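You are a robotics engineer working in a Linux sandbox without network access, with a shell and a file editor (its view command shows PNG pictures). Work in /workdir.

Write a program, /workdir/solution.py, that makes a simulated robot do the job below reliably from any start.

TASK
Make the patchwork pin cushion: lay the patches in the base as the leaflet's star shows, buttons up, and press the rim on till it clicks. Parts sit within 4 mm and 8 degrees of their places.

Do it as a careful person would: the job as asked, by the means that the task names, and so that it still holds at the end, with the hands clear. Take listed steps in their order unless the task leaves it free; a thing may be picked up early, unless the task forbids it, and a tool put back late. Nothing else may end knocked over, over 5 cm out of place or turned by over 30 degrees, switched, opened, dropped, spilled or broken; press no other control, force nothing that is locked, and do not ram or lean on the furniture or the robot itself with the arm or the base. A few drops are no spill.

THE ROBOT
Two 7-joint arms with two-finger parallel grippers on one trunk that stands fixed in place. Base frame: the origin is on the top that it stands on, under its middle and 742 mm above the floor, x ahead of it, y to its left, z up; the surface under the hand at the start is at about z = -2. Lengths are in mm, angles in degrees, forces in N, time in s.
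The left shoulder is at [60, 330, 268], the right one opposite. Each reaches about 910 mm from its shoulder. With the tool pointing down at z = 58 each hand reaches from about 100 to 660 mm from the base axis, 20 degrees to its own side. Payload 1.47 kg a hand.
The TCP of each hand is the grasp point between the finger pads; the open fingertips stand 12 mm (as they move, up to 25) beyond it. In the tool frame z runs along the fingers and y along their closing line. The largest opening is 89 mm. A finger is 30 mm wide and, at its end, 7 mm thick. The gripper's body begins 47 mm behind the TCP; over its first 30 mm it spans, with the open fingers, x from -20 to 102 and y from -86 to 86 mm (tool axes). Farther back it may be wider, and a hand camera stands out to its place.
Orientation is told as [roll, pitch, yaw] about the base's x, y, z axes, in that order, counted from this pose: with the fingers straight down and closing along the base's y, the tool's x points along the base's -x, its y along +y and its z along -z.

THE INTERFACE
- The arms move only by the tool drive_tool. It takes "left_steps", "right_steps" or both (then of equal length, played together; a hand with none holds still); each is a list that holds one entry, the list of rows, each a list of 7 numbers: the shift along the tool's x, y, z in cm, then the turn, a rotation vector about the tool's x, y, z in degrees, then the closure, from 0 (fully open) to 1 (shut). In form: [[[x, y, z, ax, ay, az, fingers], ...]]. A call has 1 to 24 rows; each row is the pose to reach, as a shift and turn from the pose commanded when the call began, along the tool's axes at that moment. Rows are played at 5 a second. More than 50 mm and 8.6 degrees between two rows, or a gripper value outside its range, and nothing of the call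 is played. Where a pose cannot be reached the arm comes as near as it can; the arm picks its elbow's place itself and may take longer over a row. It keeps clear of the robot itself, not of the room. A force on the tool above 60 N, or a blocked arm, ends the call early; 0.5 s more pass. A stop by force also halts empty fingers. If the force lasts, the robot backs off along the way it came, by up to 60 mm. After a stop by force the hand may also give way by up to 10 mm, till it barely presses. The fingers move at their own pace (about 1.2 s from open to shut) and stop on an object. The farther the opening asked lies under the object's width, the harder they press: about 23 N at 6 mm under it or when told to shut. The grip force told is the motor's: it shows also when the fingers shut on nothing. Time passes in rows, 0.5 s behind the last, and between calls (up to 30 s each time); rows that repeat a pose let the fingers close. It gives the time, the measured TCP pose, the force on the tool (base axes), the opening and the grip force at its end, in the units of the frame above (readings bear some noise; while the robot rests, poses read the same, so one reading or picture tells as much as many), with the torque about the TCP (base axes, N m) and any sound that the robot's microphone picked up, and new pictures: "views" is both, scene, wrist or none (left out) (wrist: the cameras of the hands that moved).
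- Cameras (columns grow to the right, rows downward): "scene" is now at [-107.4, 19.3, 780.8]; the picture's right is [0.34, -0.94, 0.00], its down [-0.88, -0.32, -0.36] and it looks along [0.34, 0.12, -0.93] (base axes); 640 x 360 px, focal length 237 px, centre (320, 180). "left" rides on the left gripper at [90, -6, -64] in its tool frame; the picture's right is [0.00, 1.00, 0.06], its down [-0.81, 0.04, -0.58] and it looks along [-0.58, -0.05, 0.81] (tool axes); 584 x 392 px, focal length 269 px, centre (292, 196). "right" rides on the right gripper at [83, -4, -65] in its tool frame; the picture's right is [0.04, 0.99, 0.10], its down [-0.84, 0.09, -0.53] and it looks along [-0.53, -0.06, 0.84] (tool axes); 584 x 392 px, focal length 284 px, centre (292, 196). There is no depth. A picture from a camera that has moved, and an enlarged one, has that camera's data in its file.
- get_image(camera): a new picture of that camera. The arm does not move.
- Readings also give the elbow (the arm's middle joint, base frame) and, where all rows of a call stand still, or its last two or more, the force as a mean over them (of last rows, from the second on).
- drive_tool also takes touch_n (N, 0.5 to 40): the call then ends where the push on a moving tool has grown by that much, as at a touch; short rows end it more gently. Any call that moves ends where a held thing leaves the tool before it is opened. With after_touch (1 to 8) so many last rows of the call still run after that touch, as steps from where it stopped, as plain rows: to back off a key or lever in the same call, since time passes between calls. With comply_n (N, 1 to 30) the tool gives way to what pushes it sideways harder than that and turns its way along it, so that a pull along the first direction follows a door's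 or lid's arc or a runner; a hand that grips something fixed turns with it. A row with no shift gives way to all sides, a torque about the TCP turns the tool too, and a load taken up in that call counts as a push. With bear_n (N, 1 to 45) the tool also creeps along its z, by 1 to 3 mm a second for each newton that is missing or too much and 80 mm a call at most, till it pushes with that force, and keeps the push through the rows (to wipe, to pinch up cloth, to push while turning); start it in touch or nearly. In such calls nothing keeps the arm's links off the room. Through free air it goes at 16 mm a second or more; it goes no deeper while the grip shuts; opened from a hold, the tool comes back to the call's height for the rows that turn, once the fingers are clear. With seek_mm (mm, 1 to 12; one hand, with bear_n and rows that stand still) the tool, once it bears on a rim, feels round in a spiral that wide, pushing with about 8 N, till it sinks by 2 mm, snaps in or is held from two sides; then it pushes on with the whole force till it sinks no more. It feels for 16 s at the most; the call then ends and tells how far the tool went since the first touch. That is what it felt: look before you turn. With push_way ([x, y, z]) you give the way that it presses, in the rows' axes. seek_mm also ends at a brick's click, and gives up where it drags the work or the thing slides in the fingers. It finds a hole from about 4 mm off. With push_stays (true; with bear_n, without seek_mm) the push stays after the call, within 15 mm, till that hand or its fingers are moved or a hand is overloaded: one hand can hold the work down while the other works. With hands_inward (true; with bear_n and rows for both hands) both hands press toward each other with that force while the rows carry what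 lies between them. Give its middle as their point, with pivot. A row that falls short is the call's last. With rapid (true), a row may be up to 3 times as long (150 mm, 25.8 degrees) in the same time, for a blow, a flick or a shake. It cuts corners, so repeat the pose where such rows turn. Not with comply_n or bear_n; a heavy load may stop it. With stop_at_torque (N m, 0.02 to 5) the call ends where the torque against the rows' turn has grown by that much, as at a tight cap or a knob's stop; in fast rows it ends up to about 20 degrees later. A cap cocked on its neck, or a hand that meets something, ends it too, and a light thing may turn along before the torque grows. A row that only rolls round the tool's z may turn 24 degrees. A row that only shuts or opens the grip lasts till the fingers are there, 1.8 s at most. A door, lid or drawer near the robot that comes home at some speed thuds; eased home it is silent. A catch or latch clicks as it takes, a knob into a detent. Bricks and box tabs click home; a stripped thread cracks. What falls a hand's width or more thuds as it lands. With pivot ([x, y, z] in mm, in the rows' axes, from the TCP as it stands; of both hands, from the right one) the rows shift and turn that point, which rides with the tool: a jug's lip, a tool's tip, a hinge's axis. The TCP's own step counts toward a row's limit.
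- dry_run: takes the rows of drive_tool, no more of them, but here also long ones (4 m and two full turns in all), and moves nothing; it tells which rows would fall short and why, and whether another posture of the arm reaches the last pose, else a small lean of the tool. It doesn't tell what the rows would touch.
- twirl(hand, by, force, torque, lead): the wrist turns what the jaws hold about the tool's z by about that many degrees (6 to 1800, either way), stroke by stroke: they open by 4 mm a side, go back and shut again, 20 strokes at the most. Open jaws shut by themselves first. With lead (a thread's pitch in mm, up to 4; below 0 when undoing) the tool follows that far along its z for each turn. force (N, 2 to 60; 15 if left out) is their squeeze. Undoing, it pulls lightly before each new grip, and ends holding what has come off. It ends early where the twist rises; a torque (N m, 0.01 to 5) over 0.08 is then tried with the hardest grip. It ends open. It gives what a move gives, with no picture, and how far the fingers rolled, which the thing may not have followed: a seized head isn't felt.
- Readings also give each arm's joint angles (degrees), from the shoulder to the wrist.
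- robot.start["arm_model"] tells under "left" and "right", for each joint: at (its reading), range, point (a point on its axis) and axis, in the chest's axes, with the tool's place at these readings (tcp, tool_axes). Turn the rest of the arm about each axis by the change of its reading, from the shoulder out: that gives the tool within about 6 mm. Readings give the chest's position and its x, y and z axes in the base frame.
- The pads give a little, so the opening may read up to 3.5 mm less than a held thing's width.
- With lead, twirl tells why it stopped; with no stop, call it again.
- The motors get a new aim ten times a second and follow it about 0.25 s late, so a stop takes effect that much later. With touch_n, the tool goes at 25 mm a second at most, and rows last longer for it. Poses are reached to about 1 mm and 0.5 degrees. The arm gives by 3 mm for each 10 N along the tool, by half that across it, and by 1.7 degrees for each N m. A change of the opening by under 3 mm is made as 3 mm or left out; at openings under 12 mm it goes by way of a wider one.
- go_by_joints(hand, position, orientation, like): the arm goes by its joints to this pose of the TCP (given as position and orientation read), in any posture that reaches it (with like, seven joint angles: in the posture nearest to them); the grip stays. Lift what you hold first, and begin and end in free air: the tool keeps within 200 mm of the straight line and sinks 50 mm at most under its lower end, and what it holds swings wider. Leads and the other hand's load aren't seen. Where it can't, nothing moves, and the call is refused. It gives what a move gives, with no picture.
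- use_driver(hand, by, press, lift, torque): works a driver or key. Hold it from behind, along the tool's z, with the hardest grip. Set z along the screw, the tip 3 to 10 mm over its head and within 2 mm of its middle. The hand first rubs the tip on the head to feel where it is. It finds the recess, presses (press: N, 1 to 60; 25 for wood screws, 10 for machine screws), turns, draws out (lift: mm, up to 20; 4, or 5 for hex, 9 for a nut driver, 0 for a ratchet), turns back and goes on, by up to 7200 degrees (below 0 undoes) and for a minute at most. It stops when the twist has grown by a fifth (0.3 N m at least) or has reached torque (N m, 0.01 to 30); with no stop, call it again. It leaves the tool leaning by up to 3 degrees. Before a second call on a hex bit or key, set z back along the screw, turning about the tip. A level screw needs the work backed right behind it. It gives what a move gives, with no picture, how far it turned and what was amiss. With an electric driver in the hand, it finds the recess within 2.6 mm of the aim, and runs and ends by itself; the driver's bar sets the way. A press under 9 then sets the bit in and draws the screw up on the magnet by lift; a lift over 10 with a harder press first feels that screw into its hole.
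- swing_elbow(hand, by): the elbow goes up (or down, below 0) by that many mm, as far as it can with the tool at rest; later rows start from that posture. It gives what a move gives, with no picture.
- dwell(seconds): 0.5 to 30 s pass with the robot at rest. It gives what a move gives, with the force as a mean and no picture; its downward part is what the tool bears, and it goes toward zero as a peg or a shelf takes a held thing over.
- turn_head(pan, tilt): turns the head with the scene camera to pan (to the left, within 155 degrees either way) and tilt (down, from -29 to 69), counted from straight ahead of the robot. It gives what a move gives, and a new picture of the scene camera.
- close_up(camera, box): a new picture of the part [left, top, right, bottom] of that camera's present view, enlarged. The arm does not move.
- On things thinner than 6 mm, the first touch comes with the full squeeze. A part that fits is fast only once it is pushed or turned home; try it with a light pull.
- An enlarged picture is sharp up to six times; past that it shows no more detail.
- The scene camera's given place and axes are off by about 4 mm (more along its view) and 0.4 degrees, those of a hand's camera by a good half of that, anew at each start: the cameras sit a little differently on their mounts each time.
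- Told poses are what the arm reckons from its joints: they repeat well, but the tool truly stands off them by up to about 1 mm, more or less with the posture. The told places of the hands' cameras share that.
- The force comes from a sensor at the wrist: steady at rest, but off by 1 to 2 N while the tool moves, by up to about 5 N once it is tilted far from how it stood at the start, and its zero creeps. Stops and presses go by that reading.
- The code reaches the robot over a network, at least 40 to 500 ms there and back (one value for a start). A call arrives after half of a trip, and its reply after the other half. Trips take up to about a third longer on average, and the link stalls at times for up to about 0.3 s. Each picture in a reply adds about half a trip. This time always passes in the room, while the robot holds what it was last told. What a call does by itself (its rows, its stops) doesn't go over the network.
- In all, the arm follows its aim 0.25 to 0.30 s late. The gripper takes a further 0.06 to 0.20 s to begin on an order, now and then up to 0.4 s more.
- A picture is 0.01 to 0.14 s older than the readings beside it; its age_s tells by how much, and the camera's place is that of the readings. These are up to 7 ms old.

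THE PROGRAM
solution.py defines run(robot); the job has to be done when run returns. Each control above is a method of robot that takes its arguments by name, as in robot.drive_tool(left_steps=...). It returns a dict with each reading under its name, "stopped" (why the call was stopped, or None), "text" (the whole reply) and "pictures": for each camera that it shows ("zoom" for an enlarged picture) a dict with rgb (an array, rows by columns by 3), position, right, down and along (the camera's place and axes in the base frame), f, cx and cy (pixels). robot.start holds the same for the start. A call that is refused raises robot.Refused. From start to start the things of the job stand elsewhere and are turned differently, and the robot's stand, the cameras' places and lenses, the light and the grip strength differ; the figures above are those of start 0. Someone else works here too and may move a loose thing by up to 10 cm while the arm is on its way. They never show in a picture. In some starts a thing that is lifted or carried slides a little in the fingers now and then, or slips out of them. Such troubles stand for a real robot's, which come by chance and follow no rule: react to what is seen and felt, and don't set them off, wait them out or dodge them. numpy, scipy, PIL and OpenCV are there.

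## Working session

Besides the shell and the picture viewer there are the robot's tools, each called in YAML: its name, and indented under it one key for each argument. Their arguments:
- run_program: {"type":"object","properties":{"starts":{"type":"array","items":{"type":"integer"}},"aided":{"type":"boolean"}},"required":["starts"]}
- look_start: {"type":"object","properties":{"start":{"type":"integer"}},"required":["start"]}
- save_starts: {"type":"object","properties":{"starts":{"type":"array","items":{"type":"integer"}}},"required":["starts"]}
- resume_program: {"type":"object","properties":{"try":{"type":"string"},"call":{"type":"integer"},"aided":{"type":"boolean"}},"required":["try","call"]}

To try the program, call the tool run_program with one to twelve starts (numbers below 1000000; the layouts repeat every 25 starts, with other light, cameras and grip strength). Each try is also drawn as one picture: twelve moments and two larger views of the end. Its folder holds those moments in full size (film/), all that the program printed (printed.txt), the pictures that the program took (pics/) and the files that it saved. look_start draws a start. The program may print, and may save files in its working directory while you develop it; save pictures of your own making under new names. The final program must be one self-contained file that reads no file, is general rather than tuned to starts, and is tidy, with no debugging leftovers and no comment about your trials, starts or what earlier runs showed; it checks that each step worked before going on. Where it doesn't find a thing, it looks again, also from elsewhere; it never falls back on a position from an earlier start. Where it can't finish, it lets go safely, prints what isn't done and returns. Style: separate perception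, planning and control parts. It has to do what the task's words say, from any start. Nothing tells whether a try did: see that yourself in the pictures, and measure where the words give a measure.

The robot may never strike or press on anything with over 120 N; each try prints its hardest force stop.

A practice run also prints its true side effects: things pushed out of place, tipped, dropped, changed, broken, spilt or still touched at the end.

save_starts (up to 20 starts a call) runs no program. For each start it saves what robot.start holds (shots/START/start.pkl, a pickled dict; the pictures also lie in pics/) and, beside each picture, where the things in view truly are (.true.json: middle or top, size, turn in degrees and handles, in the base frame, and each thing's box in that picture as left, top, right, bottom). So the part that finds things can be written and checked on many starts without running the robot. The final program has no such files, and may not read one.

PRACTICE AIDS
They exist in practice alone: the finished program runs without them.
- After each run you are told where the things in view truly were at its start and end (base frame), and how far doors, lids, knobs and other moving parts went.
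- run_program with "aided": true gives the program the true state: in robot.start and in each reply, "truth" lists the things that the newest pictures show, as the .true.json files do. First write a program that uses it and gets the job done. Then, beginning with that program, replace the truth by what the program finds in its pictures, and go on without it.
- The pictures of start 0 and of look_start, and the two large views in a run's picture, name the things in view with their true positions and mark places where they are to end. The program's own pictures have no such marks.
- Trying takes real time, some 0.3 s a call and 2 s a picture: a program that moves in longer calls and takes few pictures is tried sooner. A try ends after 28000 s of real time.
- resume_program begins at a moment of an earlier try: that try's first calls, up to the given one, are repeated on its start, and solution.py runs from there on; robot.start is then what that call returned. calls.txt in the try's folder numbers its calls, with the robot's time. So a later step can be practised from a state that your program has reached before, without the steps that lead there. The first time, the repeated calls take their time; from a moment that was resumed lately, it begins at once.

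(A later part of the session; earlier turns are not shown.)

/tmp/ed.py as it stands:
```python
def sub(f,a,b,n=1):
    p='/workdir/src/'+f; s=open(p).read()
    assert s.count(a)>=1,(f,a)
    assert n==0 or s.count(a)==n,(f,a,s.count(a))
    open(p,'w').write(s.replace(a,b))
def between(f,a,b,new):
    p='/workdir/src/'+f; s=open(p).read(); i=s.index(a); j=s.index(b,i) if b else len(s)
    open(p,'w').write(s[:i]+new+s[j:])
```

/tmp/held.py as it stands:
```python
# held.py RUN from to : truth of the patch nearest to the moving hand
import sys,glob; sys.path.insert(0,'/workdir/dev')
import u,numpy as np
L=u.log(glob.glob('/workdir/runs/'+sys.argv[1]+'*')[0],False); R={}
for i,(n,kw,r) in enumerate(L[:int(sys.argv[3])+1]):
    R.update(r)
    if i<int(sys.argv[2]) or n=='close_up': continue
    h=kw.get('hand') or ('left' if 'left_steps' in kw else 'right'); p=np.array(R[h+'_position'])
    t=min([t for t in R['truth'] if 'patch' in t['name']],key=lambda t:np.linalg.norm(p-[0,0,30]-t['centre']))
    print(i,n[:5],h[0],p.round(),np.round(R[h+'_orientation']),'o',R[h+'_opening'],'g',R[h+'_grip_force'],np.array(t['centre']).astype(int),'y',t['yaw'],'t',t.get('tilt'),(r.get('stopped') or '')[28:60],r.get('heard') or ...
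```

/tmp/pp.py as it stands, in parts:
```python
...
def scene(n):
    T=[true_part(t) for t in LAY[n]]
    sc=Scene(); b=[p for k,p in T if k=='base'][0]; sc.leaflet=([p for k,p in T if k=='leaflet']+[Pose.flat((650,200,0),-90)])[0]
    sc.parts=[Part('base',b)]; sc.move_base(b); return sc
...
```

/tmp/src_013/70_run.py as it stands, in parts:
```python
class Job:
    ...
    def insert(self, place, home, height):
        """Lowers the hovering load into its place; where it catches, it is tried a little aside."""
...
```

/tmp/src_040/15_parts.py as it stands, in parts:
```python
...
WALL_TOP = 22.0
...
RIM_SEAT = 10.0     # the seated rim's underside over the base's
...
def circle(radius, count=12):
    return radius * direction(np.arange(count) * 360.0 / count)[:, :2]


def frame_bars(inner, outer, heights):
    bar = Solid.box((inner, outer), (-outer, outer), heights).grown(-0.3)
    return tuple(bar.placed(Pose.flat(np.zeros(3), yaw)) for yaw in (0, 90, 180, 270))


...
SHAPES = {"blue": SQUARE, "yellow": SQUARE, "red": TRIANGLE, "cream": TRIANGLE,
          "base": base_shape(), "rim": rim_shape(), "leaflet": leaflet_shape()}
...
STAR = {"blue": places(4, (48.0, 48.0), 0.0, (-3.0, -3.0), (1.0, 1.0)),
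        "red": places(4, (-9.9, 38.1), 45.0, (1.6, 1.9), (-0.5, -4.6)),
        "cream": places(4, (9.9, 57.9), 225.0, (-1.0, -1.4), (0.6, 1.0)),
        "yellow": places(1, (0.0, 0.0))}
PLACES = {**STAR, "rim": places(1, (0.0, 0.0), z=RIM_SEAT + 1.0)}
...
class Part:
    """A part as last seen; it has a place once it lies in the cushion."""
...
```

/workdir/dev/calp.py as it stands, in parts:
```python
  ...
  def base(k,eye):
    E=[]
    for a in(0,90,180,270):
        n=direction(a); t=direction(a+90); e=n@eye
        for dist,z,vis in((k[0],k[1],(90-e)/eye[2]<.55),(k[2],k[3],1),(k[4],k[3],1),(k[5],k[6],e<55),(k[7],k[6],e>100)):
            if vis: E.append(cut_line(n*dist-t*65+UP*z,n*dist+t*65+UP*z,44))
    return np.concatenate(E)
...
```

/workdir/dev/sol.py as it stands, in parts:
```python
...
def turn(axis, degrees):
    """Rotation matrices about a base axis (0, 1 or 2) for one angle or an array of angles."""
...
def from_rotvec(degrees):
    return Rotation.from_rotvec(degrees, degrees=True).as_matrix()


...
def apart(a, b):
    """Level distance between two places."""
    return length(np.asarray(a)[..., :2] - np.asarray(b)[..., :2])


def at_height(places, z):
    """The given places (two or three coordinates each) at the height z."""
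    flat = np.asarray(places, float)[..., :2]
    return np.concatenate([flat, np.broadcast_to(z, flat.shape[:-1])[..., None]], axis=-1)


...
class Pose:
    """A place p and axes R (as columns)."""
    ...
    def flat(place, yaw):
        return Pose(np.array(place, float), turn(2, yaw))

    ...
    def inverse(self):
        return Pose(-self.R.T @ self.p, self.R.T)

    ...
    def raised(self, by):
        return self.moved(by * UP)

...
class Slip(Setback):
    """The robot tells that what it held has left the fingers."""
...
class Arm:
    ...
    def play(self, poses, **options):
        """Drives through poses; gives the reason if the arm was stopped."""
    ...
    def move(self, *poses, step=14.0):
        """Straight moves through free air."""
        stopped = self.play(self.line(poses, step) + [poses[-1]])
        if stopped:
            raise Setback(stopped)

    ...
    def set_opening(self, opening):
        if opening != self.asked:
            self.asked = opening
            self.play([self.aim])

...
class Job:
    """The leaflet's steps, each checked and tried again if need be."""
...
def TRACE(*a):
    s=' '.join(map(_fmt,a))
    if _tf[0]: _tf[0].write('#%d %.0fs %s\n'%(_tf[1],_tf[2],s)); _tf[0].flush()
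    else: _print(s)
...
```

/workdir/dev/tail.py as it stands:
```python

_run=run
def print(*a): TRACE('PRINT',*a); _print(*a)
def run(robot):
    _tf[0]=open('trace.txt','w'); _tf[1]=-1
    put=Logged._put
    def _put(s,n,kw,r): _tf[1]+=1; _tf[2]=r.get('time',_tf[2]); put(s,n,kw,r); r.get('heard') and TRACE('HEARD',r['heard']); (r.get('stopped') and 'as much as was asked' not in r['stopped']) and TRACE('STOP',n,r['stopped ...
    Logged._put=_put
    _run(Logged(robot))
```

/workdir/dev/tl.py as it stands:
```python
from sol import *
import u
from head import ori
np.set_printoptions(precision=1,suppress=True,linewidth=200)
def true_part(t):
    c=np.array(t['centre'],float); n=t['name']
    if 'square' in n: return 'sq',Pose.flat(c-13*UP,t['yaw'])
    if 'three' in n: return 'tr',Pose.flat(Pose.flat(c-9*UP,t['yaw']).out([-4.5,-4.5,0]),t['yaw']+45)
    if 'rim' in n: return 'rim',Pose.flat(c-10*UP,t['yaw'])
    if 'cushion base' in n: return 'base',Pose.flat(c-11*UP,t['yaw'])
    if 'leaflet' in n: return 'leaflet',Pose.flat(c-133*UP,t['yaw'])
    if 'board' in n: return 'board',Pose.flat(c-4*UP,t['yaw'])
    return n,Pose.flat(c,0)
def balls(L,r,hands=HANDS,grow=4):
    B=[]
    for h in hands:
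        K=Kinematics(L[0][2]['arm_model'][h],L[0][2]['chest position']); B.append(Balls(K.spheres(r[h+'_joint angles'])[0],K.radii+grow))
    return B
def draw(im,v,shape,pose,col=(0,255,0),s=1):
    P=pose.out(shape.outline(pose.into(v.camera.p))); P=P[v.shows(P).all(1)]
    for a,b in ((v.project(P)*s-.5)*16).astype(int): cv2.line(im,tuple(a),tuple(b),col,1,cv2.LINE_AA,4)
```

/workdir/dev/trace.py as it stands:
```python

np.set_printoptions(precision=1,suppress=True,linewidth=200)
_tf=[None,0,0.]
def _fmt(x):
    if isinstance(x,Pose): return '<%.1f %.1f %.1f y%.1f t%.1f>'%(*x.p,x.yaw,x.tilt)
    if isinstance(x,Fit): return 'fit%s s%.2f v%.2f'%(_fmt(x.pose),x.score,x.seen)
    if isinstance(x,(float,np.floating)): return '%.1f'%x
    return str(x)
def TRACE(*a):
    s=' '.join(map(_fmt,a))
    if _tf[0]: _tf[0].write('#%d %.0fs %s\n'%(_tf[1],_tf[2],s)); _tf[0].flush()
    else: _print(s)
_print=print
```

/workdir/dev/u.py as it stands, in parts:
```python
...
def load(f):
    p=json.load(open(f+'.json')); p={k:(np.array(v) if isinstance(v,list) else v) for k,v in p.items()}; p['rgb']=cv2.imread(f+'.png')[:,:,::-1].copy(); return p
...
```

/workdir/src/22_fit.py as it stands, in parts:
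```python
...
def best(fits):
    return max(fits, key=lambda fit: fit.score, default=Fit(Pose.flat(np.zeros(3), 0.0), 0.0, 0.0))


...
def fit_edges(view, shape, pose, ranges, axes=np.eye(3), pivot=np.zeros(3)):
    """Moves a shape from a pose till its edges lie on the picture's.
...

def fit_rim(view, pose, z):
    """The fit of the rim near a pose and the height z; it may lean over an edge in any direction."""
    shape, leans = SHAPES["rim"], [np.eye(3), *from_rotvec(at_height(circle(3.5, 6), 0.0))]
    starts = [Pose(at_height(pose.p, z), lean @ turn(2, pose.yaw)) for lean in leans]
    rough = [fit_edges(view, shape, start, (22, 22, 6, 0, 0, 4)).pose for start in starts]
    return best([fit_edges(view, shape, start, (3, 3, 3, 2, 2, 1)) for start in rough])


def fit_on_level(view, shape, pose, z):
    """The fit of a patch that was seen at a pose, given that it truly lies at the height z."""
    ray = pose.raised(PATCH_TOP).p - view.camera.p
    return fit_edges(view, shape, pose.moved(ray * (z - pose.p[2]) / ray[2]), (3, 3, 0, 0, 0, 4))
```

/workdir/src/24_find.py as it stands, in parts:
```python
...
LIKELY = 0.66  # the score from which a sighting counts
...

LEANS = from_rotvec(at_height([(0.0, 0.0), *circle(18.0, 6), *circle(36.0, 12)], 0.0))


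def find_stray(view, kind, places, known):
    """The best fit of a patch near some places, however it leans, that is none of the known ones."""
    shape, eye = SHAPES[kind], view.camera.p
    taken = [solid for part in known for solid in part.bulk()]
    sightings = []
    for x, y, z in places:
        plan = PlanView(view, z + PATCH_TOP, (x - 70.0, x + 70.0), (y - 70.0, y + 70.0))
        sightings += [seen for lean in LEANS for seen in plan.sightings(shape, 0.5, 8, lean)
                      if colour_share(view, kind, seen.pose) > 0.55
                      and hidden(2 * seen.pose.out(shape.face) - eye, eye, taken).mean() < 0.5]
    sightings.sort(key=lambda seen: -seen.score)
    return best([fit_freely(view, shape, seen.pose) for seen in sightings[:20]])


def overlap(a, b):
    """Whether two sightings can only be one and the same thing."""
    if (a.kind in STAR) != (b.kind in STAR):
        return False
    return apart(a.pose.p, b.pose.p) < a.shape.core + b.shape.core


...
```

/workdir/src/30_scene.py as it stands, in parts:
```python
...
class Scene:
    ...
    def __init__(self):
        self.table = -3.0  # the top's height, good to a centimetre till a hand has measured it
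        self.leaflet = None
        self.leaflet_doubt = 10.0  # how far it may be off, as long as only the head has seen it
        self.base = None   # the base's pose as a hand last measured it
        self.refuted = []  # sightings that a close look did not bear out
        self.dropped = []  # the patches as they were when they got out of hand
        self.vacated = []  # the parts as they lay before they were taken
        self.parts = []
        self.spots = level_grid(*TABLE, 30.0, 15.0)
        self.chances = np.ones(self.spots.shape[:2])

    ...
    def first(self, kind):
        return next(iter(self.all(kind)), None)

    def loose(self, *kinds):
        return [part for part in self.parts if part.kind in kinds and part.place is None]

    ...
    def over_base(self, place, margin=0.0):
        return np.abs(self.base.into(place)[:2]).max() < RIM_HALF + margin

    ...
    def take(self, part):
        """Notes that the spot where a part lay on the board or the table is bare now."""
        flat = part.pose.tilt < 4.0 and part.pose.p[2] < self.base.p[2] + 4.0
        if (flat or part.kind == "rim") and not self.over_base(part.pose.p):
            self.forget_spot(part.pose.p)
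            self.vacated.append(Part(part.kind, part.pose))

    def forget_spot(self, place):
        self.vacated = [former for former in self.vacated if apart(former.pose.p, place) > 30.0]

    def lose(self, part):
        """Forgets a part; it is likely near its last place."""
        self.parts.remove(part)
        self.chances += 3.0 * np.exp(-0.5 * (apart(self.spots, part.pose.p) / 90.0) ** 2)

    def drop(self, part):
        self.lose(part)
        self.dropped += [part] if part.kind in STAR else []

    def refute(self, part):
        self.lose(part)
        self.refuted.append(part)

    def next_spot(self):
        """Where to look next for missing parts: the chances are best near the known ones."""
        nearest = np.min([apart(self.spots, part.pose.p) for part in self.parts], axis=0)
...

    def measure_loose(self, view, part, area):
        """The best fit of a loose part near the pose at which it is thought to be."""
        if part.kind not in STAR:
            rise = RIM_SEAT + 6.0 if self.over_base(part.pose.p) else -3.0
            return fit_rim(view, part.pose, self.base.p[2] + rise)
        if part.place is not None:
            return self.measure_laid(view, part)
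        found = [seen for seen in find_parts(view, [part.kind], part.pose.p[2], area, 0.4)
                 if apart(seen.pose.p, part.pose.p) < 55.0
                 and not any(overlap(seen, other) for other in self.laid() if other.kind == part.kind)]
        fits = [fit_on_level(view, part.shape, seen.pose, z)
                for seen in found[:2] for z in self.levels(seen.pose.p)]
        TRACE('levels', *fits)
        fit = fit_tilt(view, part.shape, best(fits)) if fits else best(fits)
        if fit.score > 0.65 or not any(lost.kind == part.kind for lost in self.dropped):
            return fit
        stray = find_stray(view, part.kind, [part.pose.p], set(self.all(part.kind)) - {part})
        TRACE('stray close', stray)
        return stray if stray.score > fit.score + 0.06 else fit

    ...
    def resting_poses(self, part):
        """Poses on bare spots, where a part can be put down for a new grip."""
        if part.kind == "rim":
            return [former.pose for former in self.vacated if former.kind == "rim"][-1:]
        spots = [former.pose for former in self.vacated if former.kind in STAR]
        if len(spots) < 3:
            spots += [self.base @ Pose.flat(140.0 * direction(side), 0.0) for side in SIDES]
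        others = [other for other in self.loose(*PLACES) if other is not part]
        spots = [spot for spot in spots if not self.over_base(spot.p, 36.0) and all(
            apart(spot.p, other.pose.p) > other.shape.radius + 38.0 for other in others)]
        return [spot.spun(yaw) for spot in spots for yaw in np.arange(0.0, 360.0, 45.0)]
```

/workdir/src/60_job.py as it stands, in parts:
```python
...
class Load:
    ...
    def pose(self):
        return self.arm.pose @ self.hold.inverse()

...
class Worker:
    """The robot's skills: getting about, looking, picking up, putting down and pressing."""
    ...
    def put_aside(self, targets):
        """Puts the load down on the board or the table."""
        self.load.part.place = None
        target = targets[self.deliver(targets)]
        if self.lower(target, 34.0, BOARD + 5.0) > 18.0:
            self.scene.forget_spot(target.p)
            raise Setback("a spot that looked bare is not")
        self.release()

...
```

run_program:
  starts: [75,76,81,83]
  aided: true

```text
start 75: the program ran to its end; ended at 1043 s after 503 calls; force stops 0; side effects: none; picture: runs/044_start75/film.png
truly, at the start (base frame, mm): square patch middle [403.0, 333.0, 19.0], turned -82.0 degrees; square patch middle [401.0, 418.0, 19.0], turned -83.0 degrees; square patch middle [86.0, -82.0, 11.0], turned -93.0 degrees; square patch middle [293.0, 495.0, 19.0], turned -91.0 degrees; three-cornered patch middle [201.0, 28.0, 15.0], turned -86.0 degrees; three-cornered patch middle [392.0, 505.0, 15.0], turned -91.0 degrees; three-cornered patch middle [291.0, 420.0, 15.0], turned -83.0 degrees; three-cornered patch middle [201.0, 323.0, 15.0], turned 88.0 degrees; three-cornered patch middle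 [-9.0, -188.0, 7.0], turned 148.0 degrees; three-cornered patch middle [307.0, 327.0, 15.0], turned 90.0 degrees; three-cornered patch middle [413.0, 243.0, 15.0], turned 96.0 degrees; cushion rim middle [360.0, -179.0, 16.0], turned -92.0 degrees; brown project board middle [308.0, 175.0, 2.0], turned -88.0 degrees; weighted cushion base middle [263.0, 174.0, 17.0], turned -88.0 degrees; pin cushion leaflet middle [602.0, 233.0, 131.0], turned -87.0 degrees
truly, at the end (base frame, mm): square patch middle [264.0, 175.0, 29.0], turned -178.0 degrees; square patch middle [213.0, 222.0, 29.0], turned -178.0 degrees; square patch middle [313.0, 127.0, 29.0], turned -179.0 degrees; square patch middle [309.0, 224.0, 29.0], turned 1.0 degrees; square patch middle [216.0, 124.0, 29.0], turned -178.0 degrees; three-cornered patch middle [255.0, 216.0, 25.0], turned 2.0 degrees; three-cornered patch middle [307.0, 182.0, 25.0], turned -88.0 degrees; three-cornered patch middle [220.0, 166.0, 25.0], turned 92.0 degrees; three-cornered patch middle [271.0, 131.0, 25.0], turned -178.0 degrees; three-cornered patch middle [318.0, 170.0, 25.0], turned 92.0 degrees; three-cornered patch middle [208.0, 180.0, 25.0], turned -88.0 degrees; three-cornered patch middle [267.0, 228.0, 25.0], turned -177.0 degrees; three-cornered patch middle [258.0, 119.0, 25.0], turned 2.0 degrees; cushion rim middle [263.0, 174.0, 26.0], turned 91.0 degrees
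Setback: the base is not where it was seen
Setback: a blue patch is not where it was seen
Setback: stopped in row 3 (left hand): the held thing left the tool; the commanded pose is now the measured one
Setback: a blue patch slipped out of the fingers
Setback: stopped in row 5 (left hand): the held thing left the tool; the commanded pose is now the measured one
Setback: a blue patch slipped out of the fingers
Setback: a red patch is not where it was seen
Setback: the base is not where it was seen
Setback: the rim is not where it was seen
The pin cushion is made.

start 76: the program ran to its end; ended at 190 s after 92 calls; force stops 0; side effects: none; picture: runs/044_start76/film.png
truly, at the start (base frame, mm): square patch middle [456.0, 30.0, 13.0], turned -73.0 degrees; square patch middle [224.0, 155.0, 13.0], turned -83.0 degrees; square patch middle [440.0, 114.0, 13.0], turned -74.0 degrees; square patch middle [322.0, 173.0, 13.0], turned -82.0 degrees; three-cornered patch middle [234.0, 81.0, 9.0], turned -75.0 degrees; three-cornered patch middle [303.0, -303.0, 9.0], turned -77.0 degrees; three-cornered patch middle [419.0, 198.0, 9.0], turned -82.0 degrees; three-cornered patch middle [332.0, 99.0, 9.0], turned -74.0 degrees; three-cornered patch middle [257.0, -11.0, 9.0], turned 97.0 degrees; three-cornered patch middle [328.0, -396.0, 9.0], turned 104.0 degrees; three-cornered patch middle [362.0, 9.0, 9.0], turned 99.0 degrees; three-cornered patch middle [479.0, -57.0, 9.0], turned 105.0 degrees; cushion rim middle [520.0, -388.0, 10.0], turned -70.0 degrees; pin cushion leaflet middle [660.0, 19.0, 125.0], turned -72.0 degrees; brown project board middle [386.0, -140.0, -3.0], turned -79.0 degrees; weighted cushion base middle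 [342.0, -149.0, 12.0], turned -79.0 degrees
truly, at the end (base frame, mm): square patch middle [456.0, 30.0, 13.0], turned -73.0 degrees; square patch middle [224.0, 155.0, 13.0], turned -83.0 degrees; square patch middle [432.0, -152.0, 25.0], turned -43.0 degrees; square patch middle [197.0, -470.0, 5.0], turned 77.0 degrees; square patch middle [316.0, 172.0, 13.0], turned -82.0 degrees; three-cornered patch middle [234.0, 81.0, 9.0], turned -75.0 degrees; three-cornered patch middle [303.0, -303.0, 9.0], turned -77.0 degrees; three-cornered patch middle [419.0, 198.0, 9.0], turned -82.0 degrees; three-cornered patch middle [332.0, 99.0, 9.0], turned -74.0 degrees; three-cornered patch middle [257.0, -11.0, 9.0], turned 97.0 degrees; three-cornered patch middle [328.0, -396.0, 9.0], turned 104.0 degrees; three-cornered patch middle [362.0, 9.0, 9.0], turned 99.0 degrees; three-cornered patch middle [479.0, -57.0, 9.0], turned 105.0 degrees; cushion rim middle [520.0, -388.0, 10.0], turned -70.0 degrees
Setback: the base is not where it was seen
Setback: a spot that looked bare is not
Setback: a spot that looked bare is not
Setback: a spot that looked bare is not
Setback: a spot that looked bare is not
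Setback: a spot that looked bare is not
Setback: a spot that looked bare is not
Setback: a spot that looked bare is not
Setback: a spot that looked bare is not
Setback: a spot that looked bare is not
Setback: a spot that looked bare is not
Setback: a spot that looked bare is not
Not done: the rim has not clicked; parts not laid: 4 x blue, 4 x red, 4 x cream, 1 x yellow, 1 x rim.

start 81: the program ran to its end; ended at 811 s after 480 calls; force stops 0; side effects: none; picture: runs/044_start81/film.png
truly, at the start (base frame, mm): square patch middle [388.0, -101.0, 15.0], turned 82.0 degrees; square patch middle [545.0, -312.0, 15.0], turned 72.0 degrees; square patch middle [367.0, -183.0, 15.0], turned 81.0 degrees; square patch middle [919.0, 184.0, 7.0], turned 160.0 degrees; square patch middle [448.0, -287.0, 15.0], turned 73.0 degrees; three-cornered patch middle [568.0, -240.0, 11.0], turned 80.0 degrees; three-cornered patch middle [668.0, 136.0, 11.0], turned 78.0 degrees; three-cornered patch middle [350.0, -268.0, 11.0], turned 73.0 degrees; three-cornered patch middle [471.0, -215.0, 11.0], turned 81.0 degrees; three-cornered patch middle [585.0, -148.0, 11.0], turned -108.0 degrees; three-cornered patch middle [853.0, 323.0, 3.0], turned 2.0 degrees; three-cornered patch middle [482.0, -121.0, 11.0], turned -106.0 degrees; three-cornered patch middle [404.0, -11.0, 11.0], turned -100.0 degrees; cushion rim middle [519.0, 305.0, 12.0], turned 77.0 degrees; pin cushion leaflet middle [225.0, 4.0, 127.0], turned 77.0 degrees; brown project board middle [524.0, 24.0, -1.0], turned 76.0 degrees
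truly, at the end (base frame, mm): square patch middle [568.0, 13.0, 25.0], turned 76.0 degrees; square patch middle [533.0, 73.0, 25.0], turned 76.0 degrees; square patch middle [508.0, -21.0, 25.0], turned 76.0 degrees; square patch middle [627.0, 48.0, 25.0], turned 166.0 degrees; square patch middle [603.0, -46.0, 25.0], turned 76.0 degrees; three-cornered patch middle [611.0, 9.0, 21.0], turned -105.0 degrees; three-cornered patch middle [524.0, 18.0, 21.0], turned 75.0 degrees; three-cornered patch middle [564.0, -30.0, 21.0], turned 165.0 degrees; three-cornered patch middle [571.0, 56.0, 21.0], turned -15.0 degrees; three-cornered patch middle [547.0, -38.0, 21.0], turned -14.0 degrees; three-cornered patch middle [587.0, 64.0, 21.0], turned 165.0 degrees; three-cornered patch middle [517.0, 34.0, 21.0], turned -104.0 degrees; three-cornered patch middle [618.0, -7.0, 21.0], turned 76.0 degrees; cushion rim middle [568.0, 13.0, 22.0], turned 166.0 degrees
Setback: the base is not where it was seen
Setback: stopped in row 8 (left hand): the held thing left the tool; the commanded pose is now the measured one
Setback: a blue patch slipped out of the fingers
Setback: a red patch lies otherwise than planned for
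Setback: a cream patch lies otherwise than planned for
Setback: the base is not where it was seen
Setback: the rim is not where it was seen
The pin cushion is made.

start 83: the program ran to its end; ended at 967 s after 512 calls; force stops 0; side effects: none; picture: runs/044_start83/film.png
truly, at the start (base frame, mm): square patch middle [390.0, 227.0, 12.0], turned -77.0 degrees; square patch middle [165.0, 364.0, 12.0], turned -87.0 degrees; square patch middle [379.0, 311.0, 12.0], turned -78.0 degrees; square patch middle [33.0, -214.0, 4.0], turned -54.0 degrees; square patch middle [264.0, 377.0, 12.0], turned -86.0 degrees; three-cornered patch middle [171.0, 290.0, 8.0], turned -79.0 degrees; three-cornered patch middle [219.0, -97.0, 8.0], turned -81.0 degrees; three-cornered patch middle [362.0, 397.0, 8.0], turned -86.0 degrees; three-cornered patch middle [270.0, 303.0, 8.0], turned -78.0 degrees; three-cornered patch middle [189.0, 197.0, 8.0], turned 93.0 degrees; three-cornered patch middle [122.0, -217.0, 0.0], turned 73.0 degrees; three-cornered patch middle [295.0, 211.0, 8.0], turned 95.0 degrees; three-cornered patch middle [408.0, 138.0, 8.0], turned 101.0 degrees; cushion rim middle [431.0, -176.0, 9.0], turned 101.0 degrees; pin cushion leaflet middle [569.0, 194.0, 124.0], turned -79.0 degrees; brown project board middle [311.0, 60.0, -5.0], turned -83.0 degrees
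truly, at the end (base frame, mm): square patch middle [266.0, 55.0, 22.0], turned -83.0 degrees; square patch middle [321.0, 13.0, 22.0], turned -83.0 degrees; square patch middle [307.0, 109.0, 22.0], turned 7.0 degrees; square patch middle [224.0, 0.0, 22.0], turned -173.0 degrees; square patch middle [211.0, 97.0, 22.0], turned 7.0 degrees; three-cornered patch middle [225.0, 42.0, 18.0], turned 97.0 degrees; three-cornered patch middle [309.0, 66.0, 18.0], turned -83.0 degrees; three-cornered patch middle [279.0, 12.0, 18.0], turned -173.0 degrees; three-cornered patch middle [254.0, 97.0, 18.0], turned 7.0 degrees; three-cornered patch middle [265.0, 109.0, 18.0], turned -173.0 degrees; three-cornered patch middle [211.0, 54.0, 18.0], turned -82.0 degrees; three-cornered patch middle [320.0, 55.0, 18.0], turned 97.0 degrees; three-cornered patch middle [266.0, -1.0, 18.0], turned 8.0 degrees; cushion rim middle [266.0, 55.0, 19.0], turned 7.0 degrees
Setback: a blue patch is not where it was seen
Setback: the base is not where it was seen
Setback: a cream patch is not where it was seen
Setback: the base is not where it was seen
Setback: the rim is not where it was seen
The pin cushion is made.
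```

```bash
cd /workdir && grep -h -B4 "STOP" runs/044_start75/trace.txt runs/044_start81/trace.txt | cut -c1-150; python3 dev/ev.py 044 | head -4;  c=$(grep -m1 "STOP" runs/044_start75/trace.txt | sed 's/#\([0-9]*\).*/\1/'); python3 /tmp/held.py 044_start75 $((c-4)) $((c+1))
```

```text
#82 182s plainly fit<86.1 -82.6 -1.9 y86.9 t0.0> s0.60 v1.00 fit<86.4 -82.7 -1.8 y86.6 t0.8> s0.62 v1.00
#82 182s inspect blue <86.2 -80.6 4.1 y-0.7 t0.0> fit<86.1 -82.6 -1.9 y86.9 t0.0> s0.60 v1.00
#84 189s pick touch True -0.0 12.0
#86 192s gripped 13.3 17.0 <86.4 -82.5 -1.9 y-3.1 t0.0>
#87 194s STOP drive_tool stopped in row 3 (left hand): the held thing left the tool; the commanded pose is now the measured one
--
#116 251s stray close fit<293.5 494.7 4.1 y-1.1 t0.8> s0.67 v1.00
#116 251s inspect blue <292.1 495.1 3.0 y-1.1 t0.0> fit<293.2 494.6 5.8 y-1.6 t0.0> s0.62 v1.00
#118 260s pick touch True 0.4 15.0
#120 263s gripped 13.9 20.9 <293.2 494.7 5.8 y-1.6 t0.0>
#122 267s STOP drive_tool stopped in row 5 (left hand): the held thing left the tool; the commanded pose is now the measured one
--
#132 229s plainly fit<920.5 182.9 -6.3 y69.4 t0.0> s0.62 v1.00 fit<920.4 182.8 -6.2 y69.3 t0.7> s0.63 v1.00
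#132 229s inspect blue <912.2 178.0 -0.9 y69.3 t0.0> fit<920.5 182.9 -6.3 y69.4 t0.0> s0.62 v1.00
#134 237s pick touch True 0.7 52.0
#136 239s gripped 13.2 18.8 <920.6 183.3 -6.3 y69.4 t0.0>
#141 248s STOP drive_tool stopped in row 8 (left hand): the held thing left the tool; the commanded pose is now the measured one
044_start75 503 b (1 1 1°) (-0 1 1°) (-0 1 0°) (-1 1 0°) | r (-2 1 1°) (-2 1 1°) (-2 2 1°) (-2 -0 1°) | c (2 1 1°) (1 2 1°) (-0 2 1°) (-0 1 2°) | y (1 -1 1°) MAX 2.4
83 drive l [ 89. -87.  60.] [  0. -12. 117.] o 22.8 g 0.1 [ 86 -82  11] y -93.0 t 0  
84 drive l [ 86. -83.  40.] [  0. -12. 117.] o 22.8 g 0.1 [ 86 -82  11] y -93.0 t 0 ): the force on the tool changed 
85 drive l [ 87. -83.  41.] [ -0. -12. 117.] o 22.8 g 0.0 [ 86 -82  11] y -93.0 t 0  
86 drive l [ 87. -84.  41.] [  0. -12. 117.] o 13.3 g 17.0 [ 86 -81  11] y -93.0 t 0  
87 drive l [ 87. -84.  55.] [  0. -12. 117.] o 7.1 g 0.1 [ 85 -80  11] y -90.0 t 0 : the held thing left the tool;  
88 drive l [ 87. -84.  55.] [  0. -12. 117.] o 7.1 g 0.1 [ 85 -80  11] y -90.0 t 0  Traceback (most recent call last):
  File "/workdir/dev/ev.py", line 31, in <module>
    print(d[14:],i,' | '.join(k[0]+' '+' '.join('(%.0f %.0f%s %.0f°)'%(v[0],v[1],'' if abs(v[2])<2 else ' Z%.0f'%v[2],v[3]) for v in o[k]) for k in o),'MAX %.1f'%max(np.hypot(v[0],v[1]) for k in o for v in o[k]))
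                                                                                                                                                                  ~~~^^^^^^^^^^^^^^^^^^^^^^^^^^^^^^^^^^^^^^^^^^^^^^
ValueError: max() iterable argument is empty
```

```bash
cd /workdir && python3 - <<'E'
import sys; sys.path.insert(0,'dev')
from ed import *
between('30_scene.py','    def drop(self','    def refute','''    def drop(self, part):
        """A dropped patch has to be looked for; the rim stays about where it fell."""
        if part.kind in STAR:
            self.lose(part)
            self.dropped.append(part)
        else:
            z = self.base.p[2] + WALL_TOP * self.over_base(part.pose.p)
            part.pose, part.score = Pose.flat(at_height(part.pose.p, z), part.pose.yaw), LIKELY

''')
sub('30_scene.py','''            self.forget_spot(part.pose.p)
            self.vacated.append(Part(part.kind, part.pose))

    def forget_spot(self, place):
        self.vacated = [former for former in self.vacated if apart(former.pose.p, place) > 30.0]
''','''            self.vacated = [former for former in self.vacated if not overlap(former, part)]
            self.vacated.append(Part(part.kind, part.pose))
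''')
sub('30_scene.py','''        self.vacated = []''','''        self.blocked = []  # parts as they would have lain on spots that proved not to be bare
        self.vacated = []''')
sub('30_scene.py','others = [other for other in self.loose(*PLACES) if other is not part]','others = [other for other in self.loose(*PLACES) + self.blocked if other is not part]')
sub('30_scene.py','if len(spots) < 3:','if len(spots) < (3 if self.first("base") else 1):')
sub('60_job.py','self.scene.forget_spot(target.p)','self.scene.blocked.append(Part(self.load.part.kind, target))')
between('22_fit.py','def fit_rim(','def fit_on_level','''def fit_rim(view, pose, heights, leans):
    """The fit of the rim near a pose, at about one of some heights and leans."""
    shape = SHAPES["rim"]
    starts = [Pose(at_height(pose.p, z), lean @ turn(2, pose.yaw)) for z in heights for lean in leans]
    rough = [fit_edges(view, shape, start, (22, 22, 6, 0, 0, 4)).pose for start in starts]
    return best([fit_edges(view, shape, start, (3, 3, 3, 2, 2, 1)) for start in rough])


''')
sub('30_scene.py','''            rise = RIM_SEAT + 6.0 if self.over_base(part.pose.p) else -3.0
            return fit_rim(view, part.pose, self.base.p[2] + rise)
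''','''            return self.measure_rim(view, part.pose)
''')
sub('30_scene.py','''    def measure_loose(''','''    def measure_rim(self, view, pose):
        """The fit of the rim; it may lean over an edge or, after a fall, lie on other parts."""
        z = self.base.p[2] + (RIM_SEAT + 6.0 if self.over_base(pose.p) else -3.0)
        fit = fit_rim(view, pose, [z], leans(3.5, 1))
        if fit.score > 0.62:
            return fit
        return best([fit, fit_rim(view, pose, [z + 4.0, z + 14.0], leans(4.5, 3))])

    def measure_loose(''')
sub('15_parts.py','''def frame_bars(''','''def leans(step, rings):
    """Turns that tip a level thing every way, by 0, 1, ... `rings` times `step` degrees."""
    tips = [np.zeros((1, 2))] + [circle(step * ring, 6 * ring) for ring in range(1, rings + 1)]
    return from_rotvec(at_height(np.concatenate(tips), 0.0))


def frame_bars(''')
sub('24_find.py','''LEANS = from_rotvec(at_height([(0.0, 0.0), *circle(18.0, 6), *circle(36.0, 12)], 0.0))


''','')
sub('24_find.py','for lean in LEANS for','for lean in leans(18.0, 2) for')
sub('22_fit.py','heights, leans):','heights, its_leans):')
sub('22_fit.py','for lean in leans]','for lean in its_leans]')
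E
cat > dev/ex13.py <<'E'

# drops the rim
_set=Job.set_rim_down; _del=Worker.deliver
_st={'n':0}
def _dr(w):
    arm=w.load.arm; TRACE('DROP',w.scene.base.inverse()@w.load.pose); arm.set_opening(40.); arm.play([arm.aim]*3); raise Slip('dropped')
def _d(self,targets):
    if _st['n']==0: _st['n']=1; _dr(self)
    return _del(self,targets)
def _s(self,home):
    w=self.worker
    if _st['n']==1: _st['n']=2; _dr(w)
    if _st['n']==2: _st['n']=3; w.load.arm.move((self.scene.base@Pose(np.array([8,5,WALL_TOP]),home.R)@w.load.hold).raised(35)); _dr(w)
    return _set(self,home)
Job.set_rim_down=_s; Worker.deliver=_d
E
dev/build.sh dev dev/ex13.py dev/ex9.py; for s in 040_start103 040_start107 040_start114; do grep -m1 -B1 "inspect rim" runs/$s/trace.txt | cut -c1-40; done
```

```text
#324 509s laid blue fit<263.5 27.8 12.5 
#327 513s inspect rim <399.5 -275.5 -2.5
#307 470s laid cream fit<583.6 76.3 16.0
#310 474s inspect rim <479.8 388.7 -5.8 
#320 450s laid blue fit<478.1 -100.5 11.
#323 453s inspect rim <351.5 79.8 -5.9 y
```

```bash
cd /workdir && ls && ls dev src && wc -l src/* solution.py && cat dev/build.sh && cat dev/ex13.py dev/ex9.py
```

```text
dev
pics
runs
shots
solution.py
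src
start0
dev:
build.sh
calf.py
calp.py
carry.py
ds.py
ed.py
ev.py
ex1.py
ex10.py
ex11.py
ex12.py
ex13.py
ex2.py
ex3.py
ex4.py
ex5.py
ex6.py
ex7.py
ex8.py
ex9.py
exh.py
gj.py
head.py
held.py
kin0.py
lay.png
lay.py
lay.txt
lay2.py
leaf.py
loads.py
logger.py
m.png
m2.png
meas.py
mont.py
ov.py
ov2.py
ov3.py
pic.py
plan_all.py
rim.sh
scenes0.png
scenes18.png
scenes9.png
sol.py
summ.py
t1.py
t2.py
t3.py
t4.py
t5.py
t6.py
t7.py
t8.py
tail.py
tl.py
tr.py
trace.py
truth.py
u.py
up.py

src:
00_head.py
10_geom.py
12_solid.py
15_parts.py
17_robot.py
20_view.py
22_fit.py
24_find.py
30_scene.py
40_kin.py
42_room.py
44_plan.py
50_arm.py
60_job.py
70_run.py
    14 src/00_head.py
   119 src/10_geom.py
    90 src/12_solid.py
   183 src/15_parts.py
    42 src/17_robot.py
    62 src/20_view.py
   144 src/22_fit.py
   197 src/24_find.py
   217 src/30_scene.py
    93 src/40_kin.py
   179 src/42_room.py
   197 src/44_plan.py
   186 src/50_arm.py
   367 src/60_job.py
   219 src/70_run.py
  2373 solution.py
  4682 total
#!/bin/bash
# build.sh dev : traced build ; build.sh final : clean build
cd /workdir; cat src/[0-9]*.py dev/trace.py > dev/sol.py
if [ "$1" = dev ]; then shift; cat dev/sol.py dev/logger.py "$@" dev/tail.py > solution.py; fi
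if [ "$1" = final ]; then cat src/[0-9]*.py | grep -v '^ *TRACE(' > solution.py; fi

# drops the rim
_set=Job.set_rim_down; _del=Worker.deliver
_st={'n':0}
def _dr(w):
    arm=w.load.arm; TRACE('DROP',w.scene.base.inverse()@w.load.pose); arm.set_opening(40.); arm.play([arm.aim]*3); raise Slip('dropped')
def _d(self,targets):
    if _st['n']==0: _st['n']=1; _dr(self)
    return _del(self,targets)
def _s(self,home):
    w=self.worker
    if _st['n']==1: _st['n']=2; _dr(w)
    if _st['n']==2: _st['n']=3; w.load.arm.move((self.scene.base@Pose(np.array([8,5,WALL_TOP]),home.R)@w.load.hold).raised(35)); _dr(w)
    return _set(self,home)
Job.set_rim_down=_s; Worker.deliver=_d

# resume at the rim step
def run(robot):
    start=dict(robot.start); start['pictures']={h:robot.get_image(camera=h)['pictures'][h] for h in HANDS}
    class R2:
        def __getattr__(s,n): return start if n=='start' else getattr(robot,n)
    job=Job(R2()); w=job.worker; sc=w.scene
    w.get_ready(); w.survey(); w.look_at_base(); b=sc.base
    sc.parts=[p for p in sc.parts if p.kind not in STAR]+[Part(k,b@p.home,CERTAIN,p) for k in STAR for p in STAR[k]]
    w.get_ready=lambda:0; job.star_is_checked=False
    job.work(); job.withdraw(); print(job.report())
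```

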